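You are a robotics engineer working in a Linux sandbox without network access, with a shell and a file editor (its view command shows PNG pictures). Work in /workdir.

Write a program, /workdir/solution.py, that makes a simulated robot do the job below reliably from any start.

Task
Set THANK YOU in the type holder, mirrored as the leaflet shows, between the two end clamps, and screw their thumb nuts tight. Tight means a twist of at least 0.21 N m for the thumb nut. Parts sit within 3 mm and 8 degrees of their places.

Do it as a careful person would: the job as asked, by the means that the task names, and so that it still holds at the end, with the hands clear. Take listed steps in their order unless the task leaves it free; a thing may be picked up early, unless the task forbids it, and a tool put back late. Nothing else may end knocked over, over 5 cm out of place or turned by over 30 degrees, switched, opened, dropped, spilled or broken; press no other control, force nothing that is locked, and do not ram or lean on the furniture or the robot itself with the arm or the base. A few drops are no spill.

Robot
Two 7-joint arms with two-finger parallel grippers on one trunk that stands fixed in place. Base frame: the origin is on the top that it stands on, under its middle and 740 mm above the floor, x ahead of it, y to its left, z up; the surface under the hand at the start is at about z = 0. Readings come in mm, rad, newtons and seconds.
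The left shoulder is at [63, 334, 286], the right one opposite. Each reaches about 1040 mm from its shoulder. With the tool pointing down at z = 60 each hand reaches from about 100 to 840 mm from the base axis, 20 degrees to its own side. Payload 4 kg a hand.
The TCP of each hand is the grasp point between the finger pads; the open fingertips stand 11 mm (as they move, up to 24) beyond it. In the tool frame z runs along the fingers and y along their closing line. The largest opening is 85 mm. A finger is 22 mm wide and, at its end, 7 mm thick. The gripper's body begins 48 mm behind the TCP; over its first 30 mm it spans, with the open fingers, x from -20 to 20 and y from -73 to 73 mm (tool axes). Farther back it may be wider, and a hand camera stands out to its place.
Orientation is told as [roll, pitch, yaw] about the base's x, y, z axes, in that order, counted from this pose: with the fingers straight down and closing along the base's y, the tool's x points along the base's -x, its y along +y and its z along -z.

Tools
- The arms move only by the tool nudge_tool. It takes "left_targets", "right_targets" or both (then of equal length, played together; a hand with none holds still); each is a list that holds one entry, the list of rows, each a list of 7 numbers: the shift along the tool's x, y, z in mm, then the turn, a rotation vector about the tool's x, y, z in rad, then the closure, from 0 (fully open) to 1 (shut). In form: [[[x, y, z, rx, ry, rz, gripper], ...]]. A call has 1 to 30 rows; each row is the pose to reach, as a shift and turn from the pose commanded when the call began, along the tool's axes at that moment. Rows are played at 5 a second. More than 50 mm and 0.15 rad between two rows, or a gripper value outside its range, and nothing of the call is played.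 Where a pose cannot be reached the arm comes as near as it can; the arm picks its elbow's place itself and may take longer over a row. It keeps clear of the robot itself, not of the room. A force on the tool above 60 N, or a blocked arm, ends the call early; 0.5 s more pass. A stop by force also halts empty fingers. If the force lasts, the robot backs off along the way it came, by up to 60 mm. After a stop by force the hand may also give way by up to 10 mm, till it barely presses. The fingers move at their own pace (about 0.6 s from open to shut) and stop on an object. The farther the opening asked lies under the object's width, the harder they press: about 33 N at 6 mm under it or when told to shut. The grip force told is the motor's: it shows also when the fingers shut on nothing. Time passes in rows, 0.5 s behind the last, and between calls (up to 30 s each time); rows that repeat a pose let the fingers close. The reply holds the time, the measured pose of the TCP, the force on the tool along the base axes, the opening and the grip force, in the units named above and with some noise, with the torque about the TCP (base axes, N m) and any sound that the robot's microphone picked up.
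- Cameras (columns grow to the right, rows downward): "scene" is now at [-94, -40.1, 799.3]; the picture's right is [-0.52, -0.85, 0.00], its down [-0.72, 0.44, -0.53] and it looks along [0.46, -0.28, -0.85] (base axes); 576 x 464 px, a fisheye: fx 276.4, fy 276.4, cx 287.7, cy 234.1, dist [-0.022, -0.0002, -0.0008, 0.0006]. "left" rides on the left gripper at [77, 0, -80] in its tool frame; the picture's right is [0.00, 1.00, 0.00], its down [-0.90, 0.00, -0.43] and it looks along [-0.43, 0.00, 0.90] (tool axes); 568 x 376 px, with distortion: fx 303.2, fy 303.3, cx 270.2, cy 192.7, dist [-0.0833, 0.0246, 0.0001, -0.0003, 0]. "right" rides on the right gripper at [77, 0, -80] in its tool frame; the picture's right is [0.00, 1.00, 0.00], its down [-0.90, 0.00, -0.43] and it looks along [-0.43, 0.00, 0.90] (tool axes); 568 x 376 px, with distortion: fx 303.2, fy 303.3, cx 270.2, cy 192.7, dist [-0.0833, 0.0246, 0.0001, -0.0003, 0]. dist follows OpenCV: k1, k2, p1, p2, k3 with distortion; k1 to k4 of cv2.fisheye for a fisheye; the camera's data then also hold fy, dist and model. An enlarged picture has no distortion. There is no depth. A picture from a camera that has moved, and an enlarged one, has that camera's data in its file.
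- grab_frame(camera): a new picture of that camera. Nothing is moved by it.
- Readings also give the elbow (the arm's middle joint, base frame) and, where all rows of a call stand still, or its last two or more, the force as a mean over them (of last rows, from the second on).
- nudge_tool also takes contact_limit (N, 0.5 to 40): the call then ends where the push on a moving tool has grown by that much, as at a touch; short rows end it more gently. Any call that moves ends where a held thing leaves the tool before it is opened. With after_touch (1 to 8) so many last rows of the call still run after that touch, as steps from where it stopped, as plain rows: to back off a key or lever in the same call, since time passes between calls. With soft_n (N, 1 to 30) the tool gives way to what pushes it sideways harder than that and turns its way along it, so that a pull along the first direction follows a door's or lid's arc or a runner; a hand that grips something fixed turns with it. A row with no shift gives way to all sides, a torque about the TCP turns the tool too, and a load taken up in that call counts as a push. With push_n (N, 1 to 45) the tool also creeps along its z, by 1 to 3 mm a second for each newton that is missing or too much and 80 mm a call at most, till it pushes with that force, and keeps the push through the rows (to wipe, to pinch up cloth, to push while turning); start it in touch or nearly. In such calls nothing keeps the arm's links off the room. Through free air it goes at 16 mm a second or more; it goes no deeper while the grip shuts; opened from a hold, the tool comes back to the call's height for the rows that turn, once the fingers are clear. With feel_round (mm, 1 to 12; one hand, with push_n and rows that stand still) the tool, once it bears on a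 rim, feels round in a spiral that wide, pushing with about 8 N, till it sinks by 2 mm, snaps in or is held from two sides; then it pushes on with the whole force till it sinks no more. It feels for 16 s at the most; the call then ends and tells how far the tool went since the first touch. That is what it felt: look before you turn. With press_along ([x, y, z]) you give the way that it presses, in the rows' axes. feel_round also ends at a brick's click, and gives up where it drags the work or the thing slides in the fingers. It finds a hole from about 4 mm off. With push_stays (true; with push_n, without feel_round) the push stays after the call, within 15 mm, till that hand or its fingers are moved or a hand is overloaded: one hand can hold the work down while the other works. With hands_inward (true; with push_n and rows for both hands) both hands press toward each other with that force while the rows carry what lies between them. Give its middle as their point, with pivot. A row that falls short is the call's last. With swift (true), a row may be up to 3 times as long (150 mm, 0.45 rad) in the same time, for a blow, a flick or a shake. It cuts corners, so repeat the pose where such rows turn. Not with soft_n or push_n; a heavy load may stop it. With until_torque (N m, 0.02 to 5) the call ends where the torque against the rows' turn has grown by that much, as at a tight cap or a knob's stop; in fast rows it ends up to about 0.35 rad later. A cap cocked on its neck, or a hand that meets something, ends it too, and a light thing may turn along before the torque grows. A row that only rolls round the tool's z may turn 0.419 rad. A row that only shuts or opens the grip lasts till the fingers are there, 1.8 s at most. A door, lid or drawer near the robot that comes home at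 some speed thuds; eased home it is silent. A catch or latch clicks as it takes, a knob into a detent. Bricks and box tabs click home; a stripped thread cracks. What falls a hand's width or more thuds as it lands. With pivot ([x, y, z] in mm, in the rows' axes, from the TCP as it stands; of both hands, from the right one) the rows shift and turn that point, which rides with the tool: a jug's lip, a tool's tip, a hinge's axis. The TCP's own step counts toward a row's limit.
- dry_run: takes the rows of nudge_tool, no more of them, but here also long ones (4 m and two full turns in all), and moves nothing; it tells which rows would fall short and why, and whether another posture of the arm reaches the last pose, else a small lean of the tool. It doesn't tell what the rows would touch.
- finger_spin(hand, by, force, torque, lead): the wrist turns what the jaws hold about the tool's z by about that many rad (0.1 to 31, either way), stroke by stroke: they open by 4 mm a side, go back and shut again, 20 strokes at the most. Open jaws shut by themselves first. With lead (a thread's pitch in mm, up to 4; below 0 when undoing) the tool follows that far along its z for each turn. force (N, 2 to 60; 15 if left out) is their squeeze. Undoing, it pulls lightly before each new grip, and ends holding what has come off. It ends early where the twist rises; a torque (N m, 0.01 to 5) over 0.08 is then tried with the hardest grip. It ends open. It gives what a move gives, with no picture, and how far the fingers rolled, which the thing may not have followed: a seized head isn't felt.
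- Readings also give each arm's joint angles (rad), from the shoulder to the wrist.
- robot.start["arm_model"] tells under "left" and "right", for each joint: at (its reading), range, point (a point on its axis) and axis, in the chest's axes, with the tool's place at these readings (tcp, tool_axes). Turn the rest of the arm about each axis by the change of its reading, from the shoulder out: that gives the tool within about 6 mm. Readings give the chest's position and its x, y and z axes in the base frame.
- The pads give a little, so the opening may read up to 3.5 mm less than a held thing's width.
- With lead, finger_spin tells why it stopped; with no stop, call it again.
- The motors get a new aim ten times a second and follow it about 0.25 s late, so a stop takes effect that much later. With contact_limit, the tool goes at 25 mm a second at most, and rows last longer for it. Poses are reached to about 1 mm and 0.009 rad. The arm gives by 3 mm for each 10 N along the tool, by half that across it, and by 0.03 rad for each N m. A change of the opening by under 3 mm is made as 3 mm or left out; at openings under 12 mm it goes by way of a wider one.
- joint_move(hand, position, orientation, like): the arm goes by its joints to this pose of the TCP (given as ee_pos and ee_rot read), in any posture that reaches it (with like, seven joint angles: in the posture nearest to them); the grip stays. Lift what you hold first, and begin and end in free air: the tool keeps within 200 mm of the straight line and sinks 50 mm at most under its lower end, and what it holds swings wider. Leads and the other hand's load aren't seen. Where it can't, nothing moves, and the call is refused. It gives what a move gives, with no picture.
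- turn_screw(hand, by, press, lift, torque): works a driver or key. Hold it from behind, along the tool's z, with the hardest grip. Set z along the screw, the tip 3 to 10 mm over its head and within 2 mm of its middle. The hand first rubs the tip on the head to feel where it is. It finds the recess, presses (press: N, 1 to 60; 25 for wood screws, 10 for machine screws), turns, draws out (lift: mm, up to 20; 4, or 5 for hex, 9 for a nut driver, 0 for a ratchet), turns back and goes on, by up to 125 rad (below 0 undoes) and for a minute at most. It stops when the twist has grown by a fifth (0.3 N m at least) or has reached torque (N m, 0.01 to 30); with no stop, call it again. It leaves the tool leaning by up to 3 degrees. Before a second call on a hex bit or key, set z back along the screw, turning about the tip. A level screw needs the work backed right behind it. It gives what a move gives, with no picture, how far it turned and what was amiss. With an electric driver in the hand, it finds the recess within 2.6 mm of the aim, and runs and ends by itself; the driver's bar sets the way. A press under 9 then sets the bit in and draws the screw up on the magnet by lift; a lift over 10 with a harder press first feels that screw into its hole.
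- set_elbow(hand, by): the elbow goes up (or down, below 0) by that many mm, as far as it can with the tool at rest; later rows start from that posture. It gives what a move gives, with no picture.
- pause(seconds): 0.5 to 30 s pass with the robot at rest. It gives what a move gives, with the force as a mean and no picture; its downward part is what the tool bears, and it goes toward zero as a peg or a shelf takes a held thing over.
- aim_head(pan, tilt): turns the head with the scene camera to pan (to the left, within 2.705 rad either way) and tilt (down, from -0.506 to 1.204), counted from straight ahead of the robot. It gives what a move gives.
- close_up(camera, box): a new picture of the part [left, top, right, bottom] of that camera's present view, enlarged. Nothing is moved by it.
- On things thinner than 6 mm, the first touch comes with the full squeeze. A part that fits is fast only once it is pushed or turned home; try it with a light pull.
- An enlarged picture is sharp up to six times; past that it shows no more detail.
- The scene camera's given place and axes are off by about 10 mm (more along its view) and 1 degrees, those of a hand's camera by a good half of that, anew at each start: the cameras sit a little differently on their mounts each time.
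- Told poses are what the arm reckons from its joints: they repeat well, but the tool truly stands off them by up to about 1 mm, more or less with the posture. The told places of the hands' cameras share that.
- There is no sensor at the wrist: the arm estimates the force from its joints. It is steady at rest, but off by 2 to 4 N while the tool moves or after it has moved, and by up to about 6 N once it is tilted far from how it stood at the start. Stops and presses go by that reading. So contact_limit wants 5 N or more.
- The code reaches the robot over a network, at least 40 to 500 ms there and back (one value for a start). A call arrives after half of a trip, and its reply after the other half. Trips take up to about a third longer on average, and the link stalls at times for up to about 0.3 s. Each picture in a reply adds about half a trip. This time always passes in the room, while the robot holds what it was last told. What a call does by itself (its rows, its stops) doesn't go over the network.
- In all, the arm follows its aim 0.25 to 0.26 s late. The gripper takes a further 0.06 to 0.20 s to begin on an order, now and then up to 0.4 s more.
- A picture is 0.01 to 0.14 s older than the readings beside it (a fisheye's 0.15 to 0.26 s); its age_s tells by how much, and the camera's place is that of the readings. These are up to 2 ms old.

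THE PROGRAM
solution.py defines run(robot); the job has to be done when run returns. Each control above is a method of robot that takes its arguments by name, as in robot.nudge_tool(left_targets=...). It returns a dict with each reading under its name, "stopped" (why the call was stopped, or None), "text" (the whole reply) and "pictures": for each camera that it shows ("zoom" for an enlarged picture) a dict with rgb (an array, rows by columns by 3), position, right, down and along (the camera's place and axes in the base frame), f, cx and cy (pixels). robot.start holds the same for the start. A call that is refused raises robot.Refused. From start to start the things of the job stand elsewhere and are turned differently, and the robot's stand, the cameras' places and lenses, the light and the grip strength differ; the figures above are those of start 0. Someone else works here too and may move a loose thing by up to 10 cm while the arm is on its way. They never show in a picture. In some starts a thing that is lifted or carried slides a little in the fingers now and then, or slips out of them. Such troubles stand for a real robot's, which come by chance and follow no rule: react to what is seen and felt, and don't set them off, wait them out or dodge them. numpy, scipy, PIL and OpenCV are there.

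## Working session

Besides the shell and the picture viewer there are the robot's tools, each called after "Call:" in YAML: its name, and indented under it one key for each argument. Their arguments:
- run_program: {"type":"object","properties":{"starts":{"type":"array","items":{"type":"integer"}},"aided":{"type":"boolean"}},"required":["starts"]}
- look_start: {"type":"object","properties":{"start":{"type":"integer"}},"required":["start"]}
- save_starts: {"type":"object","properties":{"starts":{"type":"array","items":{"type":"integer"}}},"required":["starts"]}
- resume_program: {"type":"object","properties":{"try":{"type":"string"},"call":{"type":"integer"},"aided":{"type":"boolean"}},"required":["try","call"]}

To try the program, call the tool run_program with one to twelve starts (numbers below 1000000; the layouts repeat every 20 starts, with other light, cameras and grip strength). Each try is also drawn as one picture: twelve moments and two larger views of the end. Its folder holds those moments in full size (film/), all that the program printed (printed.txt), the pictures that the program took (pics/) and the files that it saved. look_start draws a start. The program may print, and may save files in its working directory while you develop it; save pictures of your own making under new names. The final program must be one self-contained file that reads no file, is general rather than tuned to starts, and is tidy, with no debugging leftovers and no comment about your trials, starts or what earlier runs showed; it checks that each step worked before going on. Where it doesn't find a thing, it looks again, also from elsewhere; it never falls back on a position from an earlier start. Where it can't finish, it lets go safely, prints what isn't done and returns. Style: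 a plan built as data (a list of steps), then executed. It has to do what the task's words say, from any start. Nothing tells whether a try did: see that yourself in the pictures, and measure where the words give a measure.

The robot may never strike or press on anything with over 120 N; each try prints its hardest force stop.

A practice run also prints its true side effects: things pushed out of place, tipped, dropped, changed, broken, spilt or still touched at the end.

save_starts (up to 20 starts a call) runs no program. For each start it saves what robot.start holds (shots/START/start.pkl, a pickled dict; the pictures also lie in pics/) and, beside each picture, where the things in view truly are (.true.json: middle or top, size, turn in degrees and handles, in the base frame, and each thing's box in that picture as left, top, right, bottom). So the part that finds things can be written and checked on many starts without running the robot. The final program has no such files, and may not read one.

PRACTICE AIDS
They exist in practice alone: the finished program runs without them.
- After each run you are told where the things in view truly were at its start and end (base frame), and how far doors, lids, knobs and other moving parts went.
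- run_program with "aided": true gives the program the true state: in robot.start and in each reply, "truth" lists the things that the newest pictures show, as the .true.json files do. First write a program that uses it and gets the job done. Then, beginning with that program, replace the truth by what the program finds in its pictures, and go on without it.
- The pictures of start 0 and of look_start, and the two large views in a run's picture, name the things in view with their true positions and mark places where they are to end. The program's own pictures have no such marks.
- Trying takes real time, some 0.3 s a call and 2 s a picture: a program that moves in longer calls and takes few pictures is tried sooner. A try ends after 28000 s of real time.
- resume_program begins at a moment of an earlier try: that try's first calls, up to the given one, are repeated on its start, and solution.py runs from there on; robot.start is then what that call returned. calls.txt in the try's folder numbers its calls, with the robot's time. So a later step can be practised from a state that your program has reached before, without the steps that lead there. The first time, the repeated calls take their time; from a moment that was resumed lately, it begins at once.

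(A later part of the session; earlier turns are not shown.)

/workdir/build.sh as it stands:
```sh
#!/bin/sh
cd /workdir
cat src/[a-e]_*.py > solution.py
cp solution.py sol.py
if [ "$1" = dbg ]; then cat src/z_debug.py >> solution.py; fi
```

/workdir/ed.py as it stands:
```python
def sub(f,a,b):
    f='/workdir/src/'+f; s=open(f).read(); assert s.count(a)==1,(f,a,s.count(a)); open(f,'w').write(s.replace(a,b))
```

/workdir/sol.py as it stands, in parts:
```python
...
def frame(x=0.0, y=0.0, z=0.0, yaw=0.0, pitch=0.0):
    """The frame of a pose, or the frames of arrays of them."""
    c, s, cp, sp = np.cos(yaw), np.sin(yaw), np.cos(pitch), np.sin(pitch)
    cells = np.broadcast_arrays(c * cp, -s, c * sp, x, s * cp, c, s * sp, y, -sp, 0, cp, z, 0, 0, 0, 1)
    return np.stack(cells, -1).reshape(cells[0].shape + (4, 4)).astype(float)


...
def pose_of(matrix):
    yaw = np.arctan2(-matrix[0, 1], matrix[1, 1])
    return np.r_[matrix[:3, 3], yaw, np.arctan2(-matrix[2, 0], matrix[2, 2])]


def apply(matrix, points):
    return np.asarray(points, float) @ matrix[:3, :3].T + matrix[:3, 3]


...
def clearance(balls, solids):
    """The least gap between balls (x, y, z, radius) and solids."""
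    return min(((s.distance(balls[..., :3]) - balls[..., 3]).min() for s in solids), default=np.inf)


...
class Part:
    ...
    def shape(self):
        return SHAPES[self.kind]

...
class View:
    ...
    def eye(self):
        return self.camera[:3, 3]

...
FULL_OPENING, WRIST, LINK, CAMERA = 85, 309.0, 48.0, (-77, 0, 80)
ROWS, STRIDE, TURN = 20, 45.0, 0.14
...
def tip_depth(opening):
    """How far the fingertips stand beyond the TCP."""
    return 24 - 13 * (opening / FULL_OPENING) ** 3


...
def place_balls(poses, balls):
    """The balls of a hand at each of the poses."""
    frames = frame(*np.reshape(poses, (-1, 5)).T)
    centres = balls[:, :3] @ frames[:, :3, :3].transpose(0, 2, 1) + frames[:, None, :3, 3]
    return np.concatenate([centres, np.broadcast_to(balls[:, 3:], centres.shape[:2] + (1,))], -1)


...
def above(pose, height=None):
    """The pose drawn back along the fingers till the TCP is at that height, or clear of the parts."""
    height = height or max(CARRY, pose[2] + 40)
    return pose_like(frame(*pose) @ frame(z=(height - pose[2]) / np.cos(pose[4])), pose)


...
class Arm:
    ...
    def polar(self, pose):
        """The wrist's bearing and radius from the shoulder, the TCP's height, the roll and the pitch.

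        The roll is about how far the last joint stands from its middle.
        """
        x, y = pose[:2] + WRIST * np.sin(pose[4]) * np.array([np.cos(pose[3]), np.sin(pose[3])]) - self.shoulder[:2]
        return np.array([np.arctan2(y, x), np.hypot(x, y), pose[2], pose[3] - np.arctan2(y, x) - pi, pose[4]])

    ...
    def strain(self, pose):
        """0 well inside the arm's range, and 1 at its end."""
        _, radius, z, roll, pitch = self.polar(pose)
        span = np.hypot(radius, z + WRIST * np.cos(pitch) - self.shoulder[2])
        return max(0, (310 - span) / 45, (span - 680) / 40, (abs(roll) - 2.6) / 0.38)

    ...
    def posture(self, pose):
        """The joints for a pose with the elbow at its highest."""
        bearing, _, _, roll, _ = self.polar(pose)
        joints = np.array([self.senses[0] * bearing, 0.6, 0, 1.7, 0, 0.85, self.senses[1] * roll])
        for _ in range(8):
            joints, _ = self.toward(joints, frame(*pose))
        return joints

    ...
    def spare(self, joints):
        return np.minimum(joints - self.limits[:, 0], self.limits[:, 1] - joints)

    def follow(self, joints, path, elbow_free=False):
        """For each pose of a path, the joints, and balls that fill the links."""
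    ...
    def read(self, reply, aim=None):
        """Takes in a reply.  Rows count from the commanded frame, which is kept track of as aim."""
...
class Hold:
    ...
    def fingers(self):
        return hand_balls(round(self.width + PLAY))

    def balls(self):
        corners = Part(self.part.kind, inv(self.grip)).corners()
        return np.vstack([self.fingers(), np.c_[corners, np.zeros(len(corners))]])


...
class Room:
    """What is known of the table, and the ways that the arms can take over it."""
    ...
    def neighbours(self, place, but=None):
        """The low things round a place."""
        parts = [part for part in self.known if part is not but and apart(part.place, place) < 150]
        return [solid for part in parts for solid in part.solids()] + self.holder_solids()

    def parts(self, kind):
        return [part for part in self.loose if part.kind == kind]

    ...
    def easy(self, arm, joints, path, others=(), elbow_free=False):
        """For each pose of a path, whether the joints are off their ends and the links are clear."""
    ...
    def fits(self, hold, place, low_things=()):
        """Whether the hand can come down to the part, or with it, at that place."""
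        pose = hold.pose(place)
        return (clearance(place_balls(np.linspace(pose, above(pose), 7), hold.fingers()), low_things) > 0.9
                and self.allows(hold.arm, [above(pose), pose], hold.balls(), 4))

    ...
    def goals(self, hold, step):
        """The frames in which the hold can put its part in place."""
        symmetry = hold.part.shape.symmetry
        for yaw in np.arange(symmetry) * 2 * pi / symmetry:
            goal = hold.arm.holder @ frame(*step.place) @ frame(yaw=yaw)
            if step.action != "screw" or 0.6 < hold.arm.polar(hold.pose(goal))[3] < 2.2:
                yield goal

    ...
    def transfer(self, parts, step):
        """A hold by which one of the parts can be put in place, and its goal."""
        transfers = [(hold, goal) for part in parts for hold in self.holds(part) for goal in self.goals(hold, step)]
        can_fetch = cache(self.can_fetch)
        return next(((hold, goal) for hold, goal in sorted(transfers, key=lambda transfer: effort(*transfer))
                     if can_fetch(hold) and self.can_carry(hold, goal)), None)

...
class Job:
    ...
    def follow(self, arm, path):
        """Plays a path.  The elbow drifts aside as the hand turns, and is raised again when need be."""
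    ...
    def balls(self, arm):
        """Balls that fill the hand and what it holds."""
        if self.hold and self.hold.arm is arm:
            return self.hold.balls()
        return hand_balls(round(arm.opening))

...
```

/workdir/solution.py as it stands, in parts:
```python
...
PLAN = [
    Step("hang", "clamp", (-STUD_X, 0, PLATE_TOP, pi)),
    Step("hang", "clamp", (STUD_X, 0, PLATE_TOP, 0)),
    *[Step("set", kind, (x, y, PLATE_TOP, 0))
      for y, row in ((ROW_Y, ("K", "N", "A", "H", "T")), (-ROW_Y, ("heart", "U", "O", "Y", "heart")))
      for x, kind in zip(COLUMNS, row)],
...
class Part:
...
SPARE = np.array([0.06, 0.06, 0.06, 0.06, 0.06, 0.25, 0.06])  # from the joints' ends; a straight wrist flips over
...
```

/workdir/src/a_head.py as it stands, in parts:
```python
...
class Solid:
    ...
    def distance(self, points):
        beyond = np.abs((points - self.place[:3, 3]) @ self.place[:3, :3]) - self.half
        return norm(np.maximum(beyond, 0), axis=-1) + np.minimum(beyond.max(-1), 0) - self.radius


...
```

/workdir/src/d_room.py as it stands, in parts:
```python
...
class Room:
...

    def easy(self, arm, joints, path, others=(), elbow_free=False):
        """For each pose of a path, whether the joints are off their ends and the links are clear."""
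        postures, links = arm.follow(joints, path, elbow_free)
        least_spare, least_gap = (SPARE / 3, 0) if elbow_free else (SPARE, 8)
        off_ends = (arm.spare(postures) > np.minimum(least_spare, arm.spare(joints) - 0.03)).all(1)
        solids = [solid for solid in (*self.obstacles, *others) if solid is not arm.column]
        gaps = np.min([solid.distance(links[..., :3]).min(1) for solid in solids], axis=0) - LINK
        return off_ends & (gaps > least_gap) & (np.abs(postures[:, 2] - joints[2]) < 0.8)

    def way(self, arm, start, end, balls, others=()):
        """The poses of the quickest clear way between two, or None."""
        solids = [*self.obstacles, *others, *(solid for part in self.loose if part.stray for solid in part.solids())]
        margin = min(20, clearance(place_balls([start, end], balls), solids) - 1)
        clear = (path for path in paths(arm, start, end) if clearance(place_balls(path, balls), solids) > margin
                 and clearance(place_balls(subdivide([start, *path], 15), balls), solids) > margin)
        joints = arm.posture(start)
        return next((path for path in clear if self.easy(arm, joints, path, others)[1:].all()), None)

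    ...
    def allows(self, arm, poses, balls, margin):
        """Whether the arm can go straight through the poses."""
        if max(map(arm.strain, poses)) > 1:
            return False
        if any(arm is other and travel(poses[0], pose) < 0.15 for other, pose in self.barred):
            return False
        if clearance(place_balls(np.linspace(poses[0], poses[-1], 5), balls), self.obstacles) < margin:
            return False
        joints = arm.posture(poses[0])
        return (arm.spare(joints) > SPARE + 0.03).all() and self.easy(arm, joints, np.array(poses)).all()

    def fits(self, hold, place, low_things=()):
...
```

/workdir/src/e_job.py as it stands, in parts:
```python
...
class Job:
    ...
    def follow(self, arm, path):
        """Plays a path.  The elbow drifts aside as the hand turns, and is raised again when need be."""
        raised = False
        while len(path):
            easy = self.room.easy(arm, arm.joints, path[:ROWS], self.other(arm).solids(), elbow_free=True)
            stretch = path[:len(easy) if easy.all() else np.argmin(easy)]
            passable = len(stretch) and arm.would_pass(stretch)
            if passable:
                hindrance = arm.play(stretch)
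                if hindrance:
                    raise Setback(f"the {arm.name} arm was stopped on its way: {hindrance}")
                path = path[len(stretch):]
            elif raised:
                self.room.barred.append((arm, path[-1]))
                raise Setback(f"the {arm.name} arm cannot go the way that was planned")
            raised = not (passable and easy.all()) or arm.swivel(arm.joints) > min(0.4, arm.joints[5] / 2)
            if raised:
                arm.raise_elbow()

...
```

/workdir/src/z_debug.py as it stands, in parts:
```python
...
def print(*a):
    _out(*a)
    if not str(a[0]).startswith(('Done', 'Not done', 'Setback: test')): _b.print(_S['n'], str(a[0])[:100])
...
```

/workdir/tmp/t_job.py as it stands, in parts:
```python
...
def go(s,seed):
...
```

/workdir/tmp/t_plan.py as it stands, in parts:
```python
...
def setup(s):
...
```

```bash
cd /workdir; export OMP_NUM_THREADS=1; cat tmp/t_plan.py | head -70; cat > tmp/t_d3.py <<'E'
import sys; sys.path.insert(0,'/workdir/tmp')
from t_job import *
_plan=Room.plan
def plan(room,step):
    H=inv(room.holder)
    print('PLAN',step,[ (pose_of(H@p.place)).round(2) for p in room.parts(step.kind)],[ (a.name,apply(H,a.shoulder).round()) for a in room.arms],flush=True)
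    tr=room.transfer(room.parts(step.kind),step)
    if tr is None:
        for part in room.parts(step.kind):
            low=room.neighbours(part.place,part)
            for arm,(line,width,direct) in itertools.product(room.arms,part.shape.grasps):
                hold=Hold(arm,part,line@frame(z=tip_depth(width)-part.shape.depth),width,np.eye(4))
                pose=hold.pose(part.place)
                q=arm.posture(above(pose))
                print(arm.name,direct,'polar',arm.polar(pose).round(2),'strain',round(arm.strain(pose),2),round(arm.strain(above(pose)),2),'low',round(clearance(place_balls(np.linspace(pose, above(pose), 7), hold.fingers()), low),1),'obst',round(clearance(place_balls([pose,above(pose)],hold.balls()),room.obstacles),1),'spare',arm.spare(q).round(2),'easy',room.easy(arm,q,np.array([above(pose),pose])),'fits',room.fits(hold,part.place,low),[room.fits(hold,g) for g in room.goals(hold,step)])
        sys.exit()
    return _plan(room,step)
Room.plan=plan
go(int(sys.argv[2]),int(sys.argv[1]))
E
timeout 200 python3 -u tmp/t_d3.py 0 3 2>&1 | tail -40
```

```text
import sys,json,time,pickle; sys.path.insert(0,'/workdir')
from sol import *
import sol
np.set_printoptions(suppress=True,linewidth=200,precision=2)
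M,HH=pickle.load(open('tmp/scene_mounts.pkl','rb'))
def kind(t):
    n=t['name'].split(); return n[1].upper() if n[0]=='letter' else 'heart' if n[0]=='heart' else n[-1]
def truth(s):
    T={}
    for cam in ('scene','left','right'):
        for t in json.load(open(f'shots/{s}/pics/000_{cam}.true.json'))['things']:
            T[(t['name'],tuple(t['centre']))]=t
    return list(T.values())
class R: pass
def setup(s):
    r=R(); r.start=pickle.load(open(f'shots/{s}/start.pkl','rb'))
    arms=[Arm(r,n) for n in ('left','right')]; room=Room(arms); room.holder=HH[s]
    for a in arms: a.holder=HH[s]
    room.furnish([View(r.start['pictures']['scene'],twist(M[s]))])
    for t in truth(s):
        if t['name']!='leaflet':
            pl=frame(*t['centre'][:2],0,np.radians(t['yaw']))
            if kind(t)=='clamp': pl=pl@frame(10.5)
            room.loose.append(Part(kind(t),pl))
    return arms,room
def sim(room,arm,pose,balls):
    path=room.way(arm,arm.pose,pose,balls)
    if path is None: return None
    n=len(path); fresh=False; k=0
    while len(path):
        ok=room.easy(arm,arm.joints,path[:ROWS],elbow_free=True); c=len(ok) if ok.all() else np.argmin(ok)
        if c==0 and fresh: print('STUCK',arm.name,path[0]); return None
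        for T in frame(*path[:c].T):
            for _ in range(2): arm.joints,_=arm.toward(arm.joints,T,True)
        if c: arm.pose=path[c-1]
        path=path[c:]; fresh=False
        if not ok.all() or abs(arm.joints[2])>.45: arm.joints=arm.posture(arm.pose); sim.resets+=1; fresh=True; k+=1
    return round(n/5,1),k
sim.resets=0
def shuffle(room,seed):
    g=np.random.default_rng(seed); P=[p.place for p in room.loose]; kinds=[p.kind for p in room.loose]
    B=[i for i,k in enumerate(kinds) if k not in('clamp','nut')]; perm=dict(zip(B,g.permutation(B)))
    for i,p in enumerate(room.loose):
        c=10.5*(p.kind=='clamp'); p.place=P[perm.get(i,i)]@frame(-c)@frame(yaw=g.uniform(0,7))@frame(c)
if __name__=='__main__':
  seed=int(sys.argv[1])
  for s in [int(a) for a in sys.argv[2:]]:
    arms,room=setup(s); T=0; t0=time.time(); sim.resets=0; out=[]; rel=0
    if seed: shuffle(room,seed*100+s)
    for a in arms:
        a.pose=np.r_[a.pose[:2],330,a.polar(a.pose)[0]+pi,0]; a.joints=a.posture(a.pose)
    for step in PLAN:
        if not any(q.kind==step.kind for q in room.loose): continue
        for k in range(3):
            t=time.time(); p=room.plan(step)
            if p is None: out.append(('  ',step.kind,'NO PLAN',[pose_of(q.place)[[0,1,3]] for q in room.loose if q.kind==step.kind],round(time.time()-t,1))); break
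            hold,goal,final=p; arm=hold.arm; pick,put=hold.pose(hold.part.place),hold.pose(goal); rel+=not final
            a=sim(room,arm,above(pick),hold.balls()); b=a and sim(room,arm,above(put),hold.balls())
            if (k and not final) or not b or time.time()-t>6 or abs(pick[4])>.5: out.append(('  ',step.kind,arm.name,'final' if final else 'RELOC',pick,put,a,b,round(time.time()-t,1)))
            if not b: continue
            T+=a[0]+b[0]; hold.part.place=goal
            if final: room.loose.remove(hold.part); room.placed[step]=hold.part; break
    print('START',s,'travel',round(T),'cpu',round(time.time()-t0),'resets',sim.resets,'reloc',rel,'left',len(room.loose))
    for o in out: print(*o)
    sys.stdout.flush()
START 3 rests [75, 46]
PLAN hang the clamp at x -100, y 0 [array([269.16, -20.14,   0.  ,   0.42,  -0.  ])] [('left', array([ -77., -264.,  286.])), ('right', array([ 583., -267.,  286.]))]
left True polar [ -0.95 423.69  26.13   2.94  -0.  ] strain 0.9 0.9 low 71.3 obst 157.3 spare [2.1  0.56 3.05 0.64 3.05 0.69 0.11] easy [ True  True] fits True [np.False_]
left True polar [ -0.95 423.69  26.13  -0.2   -0.  ] strain 0 0 low 71.3 obst 157.3 spare [2.1  0.56 3.05 0.64 3.05 0.69 2.85] easy [ True  True] fits True [np.False_]
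left False polar [ -0.95 413.4   22.58  -1.77  -0.  ] strain 0 0 low 67.2 obst 126.2 spare [2.11 0.54 3.05 0.61 3.05 0.68 1.28] easy [ True  True] fits True [np.False_]
left False polar [ -0.95 413.4   22.58   1.37  -0.  ] strain 0 0 low 67.2 obst 139.0 spare [2.11 0.54 3.05 0.61 3.05 0.68 1.69] easy [ True  True] fits True [False]
left False polar [ -1.   419.99   5.     2.99  -0.  ] strain 1.04 1.04 low 76.7 obst 148.6 spare [2.05 0.55 3.05 0.63 3.05 0.69 0.06] easy [ True  True] fits False [np.False_]
left False polar [ -1.48 569.96   5.    -0.78  -1.11] strain 0 0.67 low 28.5 obst -72.2 spare [ 1.4   0.79  3.05  0.52  2.43 -0.06  2.4 ] easy [False False] fits False [False]
right True polar [  0.91 398.86  26.13   1.08  -0.  ] strain 0 0 low 71.3 obst 157.3 spare [2.15 0.52 3.05 0.56 3.05 0.65 1.97] easy [ True  True] fits True [False]
right True polar [  0.91 398.86  26.13  -2.06  -0.  ] strain 0 0 low 71.3 obst 157.3 spare [2.15 0.52 3.05 0.56 3.05 0.65 1.  ] easy [ True  True] fits True [False]
right False polar [  0.93 403.9   22.58   2.63  -0.  ] strain 0.08 0.08 low 67.2 obst 126.2 spare [2.13 0.53 3.05 0.57 3.05 0.66 0.42] easy [ True  True] fits True [False]
right False polar [  0.93 403.9   22.58  -0.51  -0.  ] strain 0 0 low 67.2 obst 139.0 spare [2.13 0.53 3.05 0.57 3.05 0.66 2.55] easy [ True  True] fits True [False]
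right False polar [  0.93 380.04   5.     1.06  -0.  ] strain 0 0 low 76.7 obst 148.6 spare [2.12 0.49 3.05 0.5  3.05 0.62 2.  ] easy [ True  True] fits True [False]
right False polar [  1.07 105.02   5.     2.95  -1.11] strain 2.95 10.41 low 28.5 obst -72.2 spare [ 0.55  1.03  3.05 -0.5   1.25  0.1  -1.57] easy [ True False] fits False [False]
```

```bash
cd /workdir; export OMP_NUM_THREADS=1; cat >> tmp/t_d3.py <<'E'
E
python3 - <<'E'
s=open('/workdir/tmp/t_d3.py').read()
s=s.replace("        sys.exit()","""                for g in room.goals(hold,step):
                    if not direct: continue
                    p=hold.pose(g); q=arm.posture(above(p)); L=arm.follow(q,np.array([above(p),p]))[1]
                    print('   goal polar',arm.polar(p).round(2),'strain',round(arm.strain(p),2),round(arm.strain(above(p)),2),'obst',round(clearance(place_balls([p,above(p)],hold.balls()),room.obstacles),1),'spare',arm.spare(q).round(2),'easy',room.easy(arm,q,np.array([above(p),p])),[round(s.distance(L[...,:3]).min()-LINK) for s in room.obstacles])
        sys.exit()""")
open('/workdir/tmp/t_d3.py','w').write(s)
E
timeout 200 python3 -u tmp/t_d3.py 0 3 2>&1 | grep -A1 -E "True polar|PLAN"; ls runs 2>/dev/null | tail -3; ls; grep -n "def __str__" -B12 -A5 src/a_head.py
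```

```text
PLAN hang the clamp at x -100, y 0 [array([269.16, -20.14,   0.  ,   0.42,  -0.  ])] [('left', array([ -77., -264.,  286.])), ('right', array([ 583., -267.,  286.]))]
left True polar [ -0.95 423.69  26.13   2.94  -0.  ] strain 0.9 0.9 low 71.3 obst 157.3 spare [2.1  0.56 3.05 0.64 3.05 0.69 0.11] easy [ True  True] fits True [np.False_]
   goal polar [  0.09 265.15  38.13  -1.66  -0.  ] strain 0.84 0.47 obst 116.3 spare [2.96 0.32 3.05 0.15 3.05 0.44 1.39] easy [ True False] [397, 366, 345, 295, -28, 573, 268, 257, 320]
left True polar [ -0.95 423.69  26.13  -0.2   -0.  ] strain 0 0 low 71.3 obst 157.3 spare [2.1  0.56 3.05 0.64 3.05 0.69 2.85] easy [ True  True] fits True [np.False_]
   goal polar [  0.09 265.15  38.13   1.48  -0.  ] strain 0.84 0.47 obst 116.3 spare [2.96 0.32 3.05 0.15 3.05 0.44 1.57] easy [ True False] [397, 366, 345, 295, -28, 573, 268, 257, 320]
--
right True polar [  0.91 398.86  26.13   1.08  -0.  ] strain 0 0 low 71.3 obst 157.3 spare [2.15 0.52 3.05 0.56 3.05 0.65 1.97] easy [ True  True] fits True [False]
   goal polar [  1.2  732.99  38.13  -2.77  -0.  ] strain 1.39 1.55 obst 116.3 spare [1.85 0.81 3.05 0.03 3.05 0.35 0.29] easy [False False] [242, 201, 157, 150, 146, -28, 262, 252, 321]
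right True polar [  0.91 398.86  26.13  -2.06  -0.  ] strain 0 0 low 71.3 obst 157.3 spare [2.15 0.52 3.05 0.56 3.05 0.65 1.  ] easy [ True  True] fits True [False]
   goal polar [  1.2  732.99  38.13   0.37  -0.  ] strain 1.39 1.55 obst 116.3 spare [1.85 0.84 3.05 0.09 3.05 0.39 2.68] easy [False False] [254, 212, 169, 152, 151, -28, 263, 253, 321]
026_start57
026_start58
026_start59
brief.sh
build.sh
dbg.py
ed.py
explib.py
lg.sh
mont.py
pics
pv.py
runs
shots
sol.py
solution.py
src
start0
tmp
vis.py
27-COLUMNS = [-48.7 + 24.2 * k for k in range(5)]
28-THREAD_LEAD = 1.25
29-# The squeeze (N) and the twist (N m) of each spell of turning a nut.  Weak fingers slip short of the first twist.
30-SPINS = [(15, 0.35)] + [(40, 0.35)] * 3 + [(40, 0.28)] * 3
31-
32-
33-@dataclass(frozen=True)
34-class Step:
35-    action: str
36-    kind: str
37-    place: tuple  # x, y, z and yaw in the holder's frame
38-
39:    def __str__(self):
40-        return f"{self.action} the {self.kind} at x {self.place[0]:.0f}, y {self.place[1]:.0f}"
41-
42-
43-PLAN = [
44-    Step("hang", "clamp", (-STUD_X, 0, PLATE_TOP, pi)),
```

```bash
cd /workdir; export OMP_NUM_THREADS=1; cat > tmp/t_reach.py <<'E'
import sys; sys.path.insert(0,'/workdir/tmp')
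from t_plan import *
for s in [k for k in range(20) if k!=15]:
    arms,room=setup(s); out=[]
    for step in PLAN:
        best=[]
        for arm in arms:
            part=Part(step.kind,np.eye(4))
            for line,width,direct in part.shape.grasps:
                if not direct: continue
                hold=Hold(arm,part,line@frame(z=tip_depth(width)-part.shape.depth),width,np.eye(4))
                for g in room.goals(hold,step):
                    p=hold.pose(g); P=np.array([above(p),p]); q=arm.follow(arm.posture(P[0]),P)[0]
                    sp=arm.spare(q).min(0)
                    best.append((round(float((sp-SPARE).min()),2),round(max(arm.strain(p),arm.strain(above(p))),2),arm.name[0],int(np.argmin(sp-SPARE)),bool(room.fits(hold,g))))
        b=max(best); out.append((step.kind,)+b)
    print(s,sorted(out,key=lambda o:o[1])[:3],flush=True)
E
timeout 500 python3 tmp/t_reach.py | sed 's/np.float64//g'; git -C /workdir log --oneline 2>/dev/null | head -3; grep -n "SPARE\|spare" runs/025_start103/solution.py 2>/dev/null | head; ls runs/025_start103 2>/dev/null | head
```

```text
0 [('clamp', 0.3, (0.98), 'l', 5, True), ('nut', 0.3, (0.98), 'l', 5, True), ('clamp', 0.5, 0, 'l', 5, True)]
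1 [('clamp', 0.37, 0, 'l', 5, True), ('nut', 0.4, 0, 'l', 5, True), ('heart', 0.46, 0, 'l', 5, True)]
2 [('clamp', 0.37, 0, 'l', 5, True), ('nut', 0.4, 0, 'l', 5, True), ('heart', 0.46, 0, 'l', 5, True)]
3 [('clamp', -0.05, (1.55), 'r', 3, False), ('nut', 0.0, (0.78), 'l', 5, True), ('K', 0.38, (0.66), 'r', 5, True)]
4 [('clamp', 0.28, 0, 'r', 5, True), ('heart', 0.31, (0.97), 'l', 5, True), ('nut', 0.31, 0, 'r', 5, True)]
5 [('clamp', 0.39, 0, 'r', 5, True), ('nut', 0.41, 0, 'r', 5, True), ('T', 0.5, 0, 'r', 5, True)]
6 [('clamp', 0.38, 0, 'l', 5, True), ('nut', 0.41, 0, 'l', 5, True), ('K', 0.49, 0, 'l', 5, True)]
7 [('heart', 0.24, (1.13), 'r', 3, False), ('clamp', 0.29, 0, 'l', 5, True), ('nut', 0.32, 0, 'l', 5, True)]
8 [('clamp', 0.18, (0.31), 'l', 5, True), ('nut', 0.22, 0, 'l', 5, True), ('K', 0.29, 0, 'l', 5, True)]
9 [('clamp', 0.28, (1.06), 'l', 5, False), ('nut', 0.28, (1.06), 'l', 5, False), ('heart', 0.49, (0.06), 'l', 5, True)]
10 [('clamp', 0.29, 0, 'r', 5, True), ('heart', 0.3, (0.98), 'l', 5, True), ('nut', 0.32, 0, 'r', 5, True)]
11 [('clamp', -0.04, (0.82), 'r', 5, False), ('nut', 0.01, (0.76), 'r', 5, True), ('T', 0.42, (0.49), 'l', 5, True)]
12 [('heart', 0.25, (1.11), 'r', 3, False), ('clamp', 0.28, 0, 'l', 5, True), ('nut', 0.31, 0, 'l', 5, True)]
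13 [('clamp', 0.28, 0, 'r', 5, True), ('heart', 0.31, (0.94), 'l', 5, True), ('nut', 0.31, 0, 'r', 5, True)]
14 [('clamp', 0.28, 0, 'r', 5, True), ('nut', 0.31, 0, 'r', 5, True), ('heart', 0.32, (0.9), 'l', 5, True)]
16 [('clamp', 0.15, 0, 'l', 5, True), ('nut', 0.18, 0, 'l', 5, True), ('K', 0.24, (0.21), 'l', 5, True)]
17 [('clamp', 0.39, 0, 'l', 5, True), ('nut', 0.41, 0, 'l', 5, True), ('K', 0.5, 0, 'l', 5, True)]
18 [('clamp', 0.39, 0, 'l', 5, True), ('nut', 0.42, 0, 'l', 5, True), ('K', 0.51, 0, 'l', 5, True)]
19 [('clamp', 0.42, 0, 'l', 5, True), ('nut', 0.44, 0, 'l', 5, True), ('clamp', 0.52, 0, 'l', 5, True)]
839:    def spare(self, joints):
1120:        least_spare, least_gap = (0.02, 0) if elbow_free else (0.06, 8)
1121:        off_ends = (arm.spare(postures) > np.minimum(least_spare, arm.spare(joints) - 0.03)).all(1)
1152:        return arm.spare(joints).min() > 0.09 and self.easy(arm, joints, np.array(poses)).all()
calls.txt
film
film.png
log.txt
pics
pics.pkl
printed.txt
solution.py
```

```bash
cd /workdir; cat runs/025_start111/printed.txt | head -40
```

```text
105 Setback: the fingers did not get hold of the K.
332 Setback: the right arm cannot go the way that was planned.
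333 Setback: the right arm cannot go the way that was planned.
334 Setback: the right arm cannot go the way that was planned.
335 Setback: the right arm cannot go the way that was planned.
336 Setback: the right arm cannot go the way that was planned.
337 Setback: the right arm cannot go the way that was planned.
338 Setback: the right arm cannot go the way that was planned.
339 Setback: the right arm cannot go the way that was planned.
340 Setback: the right arm cannot go the way that was planned.
341 Setback: the right arm cannot go the way that was planned.
342 Setback: the right arm cannot go the way that was planned.
343 Setback: the right arm cannot go the way that was planned.
344 Setback: the right arm cannot go the way that was planned.
345 Setback: the right arm cannot go the way that was planned.
346 Setback: the right arm cannot go the way that was planned.
347 Setback: the right arm cannot go the way that was planned.
348 Setback: the right arm cannot go the way that was planned.
349 Setback: the right arm cannot go the way that was planned.
350 Setback: the right arm cannot go the way that was planned.
350 Giving up: all attempts to set the Y at x 24, y -28 have failed.
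end 356 620.6
```

```bash
cd /workdir; export OMP_NUM_THREADS=1; python3 - <<'E'
from ed import sub
sub('d_room.py','''    def easy(self, arm, joints, path, others=(), elbow_free=False):
        """For each pose of a path, whether the joints are off their ends and the links are clear."""
        postures, links = arm.follow(joints, path, elbow_free)
        least_spare, least_gap = (SPARE / 3, 0) if elbow_free else (SPARE, 8)
        off_ends = (arm.spare(postures) > np.minimum(least_spare, arm.spare(joints) - 0.03)).all(1)
''','''    def easy(self, arm, joints, path, spare, others=(), elbow_free=False):
        """For each pose of a path, whether the joints are so far off their ends and the links are clear."""
        postures, links = arm.follow(joints, path, elbow_free)
        least_gap = 0 if elbow_free else 8
        off_ends = (arm.spare(postures) > np.minimum(spare, arm.spare(joints) - 0.03)).all(1)
''')
sub('d_room.py','self.easy(arm, joints, path, others)[1:]','self.easy(arm, joints, path, SPARE, others)[1:]')
sub('d_room.py','''        return (arm.spare(joints) > SPARE + 0.03).all() and self.easy(arm, joints, np.array(poses)).all()
''','''        return ((arm.spare(joints) > SPARE + 0.03).all()
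                and self.easy(arm, joints, np.array(poses), np.minimum(SPARE, 0.1)).all())
''')
sub('e_job.py','self.room.easy(arm, arm.joints, path[:ROWS], self.other','self.room.easy(arm, arm.joints, path[:ROWS], SPARE / 3, self.other')
E
grep -n "\.easy(" src/*.py tmp/t_job.py tmp/t_tip3.py; ./build.sh
(timeout 560 python3 -u tmp/t_job.py 0 3 4 5 6 7 8 9 10 11 12 13 14 16 17 18 19 > tmp/kin0.txt 2>&1 &) ; timeout 560 python3 -u tmp/t_job.py 1 11 3 4 5 6 7 8 9 10 12 13 14 16 17 18 19 > tmp/kin1.txt 2>&1; cat tmp/kin0.txt tmp/kin1.txt | paste - - | cut -c1-200
```

```text
src/d_room.py:200:        return next((path for path in clear if self.easy(arm, joints, path, SPARE, others)[1:].all()), None)
src/d_room.py:220:                and self.easy(arm, joints, np.array(poses), np.minimum(SPARE, 0.1)).all())
src/e_job.py:26:            easy = self.room.easy(arm, arm.joints, path[:ROWS], SPARE / 3, self.other(arm).solids(), elbow_free=True)
START 3 rests [75, 46]	  views [6, 6] t 367 cpu 14 wall 224 q6 0.24 end z [330, 330]
START 4 rests [30, 83]	  views [6, 6] t 375 cpu 11 wall 153 q6 0.38 end z [330, 330]
START 5 rests [82, 20]	  views [6, 6] t 364 cpu 11 wall 115 q6 0.21 end z [330, 330]
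START 6 rests [33, 82]	  views [6, 6] t 439 cpu 18 wall 85 q6 0.26 end z [450, 330]
START 7 rests [83, 30]	  views [6, 6] t 379 cpu 9 wall 123 q6 0.3 end z [330, 330]
START 8 rests [19, 83]	  views [6, 6] t 423 cpu 21 wall 134 q6 0.3 end z [450, 330]
START 9 rests [17, 82]	  views [6, 6] t 447 cpu 18 wall 125 q6 0.24 end z [330, 330]
START 10 rests [21, 75]	  views [6, 6] t 376 cpu 11 wall 129 q6 0.21 end z [450, 330]
START 11 rests [57, 83]	  views [6, 6] t 456 cpu 17 wall 177 q6 0.21 end z [330, 330]
START 12 rests [74, 29]	  views [6, 6] t 418 cpu 13 wall 158 q6 0.26 end z [330, 330]
START 13 rests [30, 75]	  views [6, 6] t 417 cpu 13 wall 148 q6 0.3 end z [330, 330]
START 14 rests [20, 75]	  views [6, 6] t 343 cpu 10 wall 147 q6 0.29 end z [330, 330]
START 16 rests [16, 82]	  views [6, 6] t 437 cpu 14 wall 84 q6 0.21 end z [450, 330]
START 17 rests [18, 82]	  views [6, 6] t 389 cpu 13 wall 135 q6 0.28 end z [450, 330]
START 18 rests [21, 74]	  views [6, 6] t 391 cpu 15 wall 123 q6 0.23 end z [330, 330]
START 19 rests [56, 83]	START 11 rests [57, 83]
  views [6, 6] t 431 cpu 16 wall 177 q6 0.21 end z [330, 330]	START 3 rests [75, 46]
  views [6, 6] t 397 cpu 15 wall 212 q6 0.25 end z [330, 330]	START 4 rests [30, 83]
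  views [6, 6] t 386 cpu 12 wall 149 q6 0.21 end z [330, 330]	START 5 rests [82, 20]
  views [6, 6] t 388 cpu 15 wall 115 q6 0.28 end z [330, 330]	START 6 rests [33, 82]
  views [6, 6] t 394 cpu 11 wall 85 q6 0.24 end z [450, 330]	START 7 rests [83, 30]
  views [6, 6] t 389 cpu 11 wall 111 q6 0.3 end z [330, 330]	START 8 rests [19, 83]
  views [6, 6] t 436 cpu 17 wall 134 q6 0.27 end z [450, 330]	START 9 rests [17, 82]
  views [6, 6] t 465 cpu 20 wall 125 q6 0.23 end z [330, 330]	START 10 rests [21, 75]
  views [6, 6] t 394 cpu 20 wall 129 q6 0.2 end z [330, 330]	START 12 rests [74, 29]
  views [6, 6] t 421 cpu 14 wall 146 q6 0.27 end z [330, 450]	START 13 rests [30, 75]
  views [6, 6] t 375 cpu 10 wall 150 q6 0.34 end z [330, 330]	START 14 rests [20, 75]
  views [6, 6] t 356 cpu 9 wall 122 q6 0.27 end z [330, 330]	START 16 rests [16, 82]
  views [6, 6] t 449 cpu 12 wall 84 q6 0.21 end z [450, 330]	START 17 rests [18, 82]
  views [6, 6] t 383 cpu 10 wall 135 q6 0.28 end z [450, 330]	START 18 rests [21, 74]
  views [6, 6] t 365 cpu 11 wall 120 q6 0.22 end z [330, 330]	START 19 rests [56, 83]
  views [6, 6] t 455 cpu 21 wall 147 q6 0.24 end z [330, 330]	
```

```bash
cd /workdir; tail -2 tmp/kin0.txt; tail -2 tmp/kin1.txt; sed -i 's/^_LIMIT = .*/_LIMIT = 2500; _NOSPIN = False; _DROP = 0/' src/z_debug.py; grep -n "^_LIMIT" src/z_debug.py; ./build.sh dbg; export OMP_NUM_THREADS=1; (for s in 2 3 4; do timeout 900 python3 -u tmp/t_job.py $s 0 1 2 3 4 5 6 7 8 9 10 11 12 13 14 16 17 18 19; done > tmp/kin_all.txt 2>&1 &)
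```

```text
START 19 rests [56, 83]
  views [6, 6] t 488 cpu 22 wall 147 q6 0.27 end z [330, 330]
START 19 rests [56, 83]
  views [6, 6] t 455 cpu 21 wall 147 q6 0.24 end z [330, 330]
16:_LIMIT = 2500; _NOSPIN = False; _DROP = 0
```

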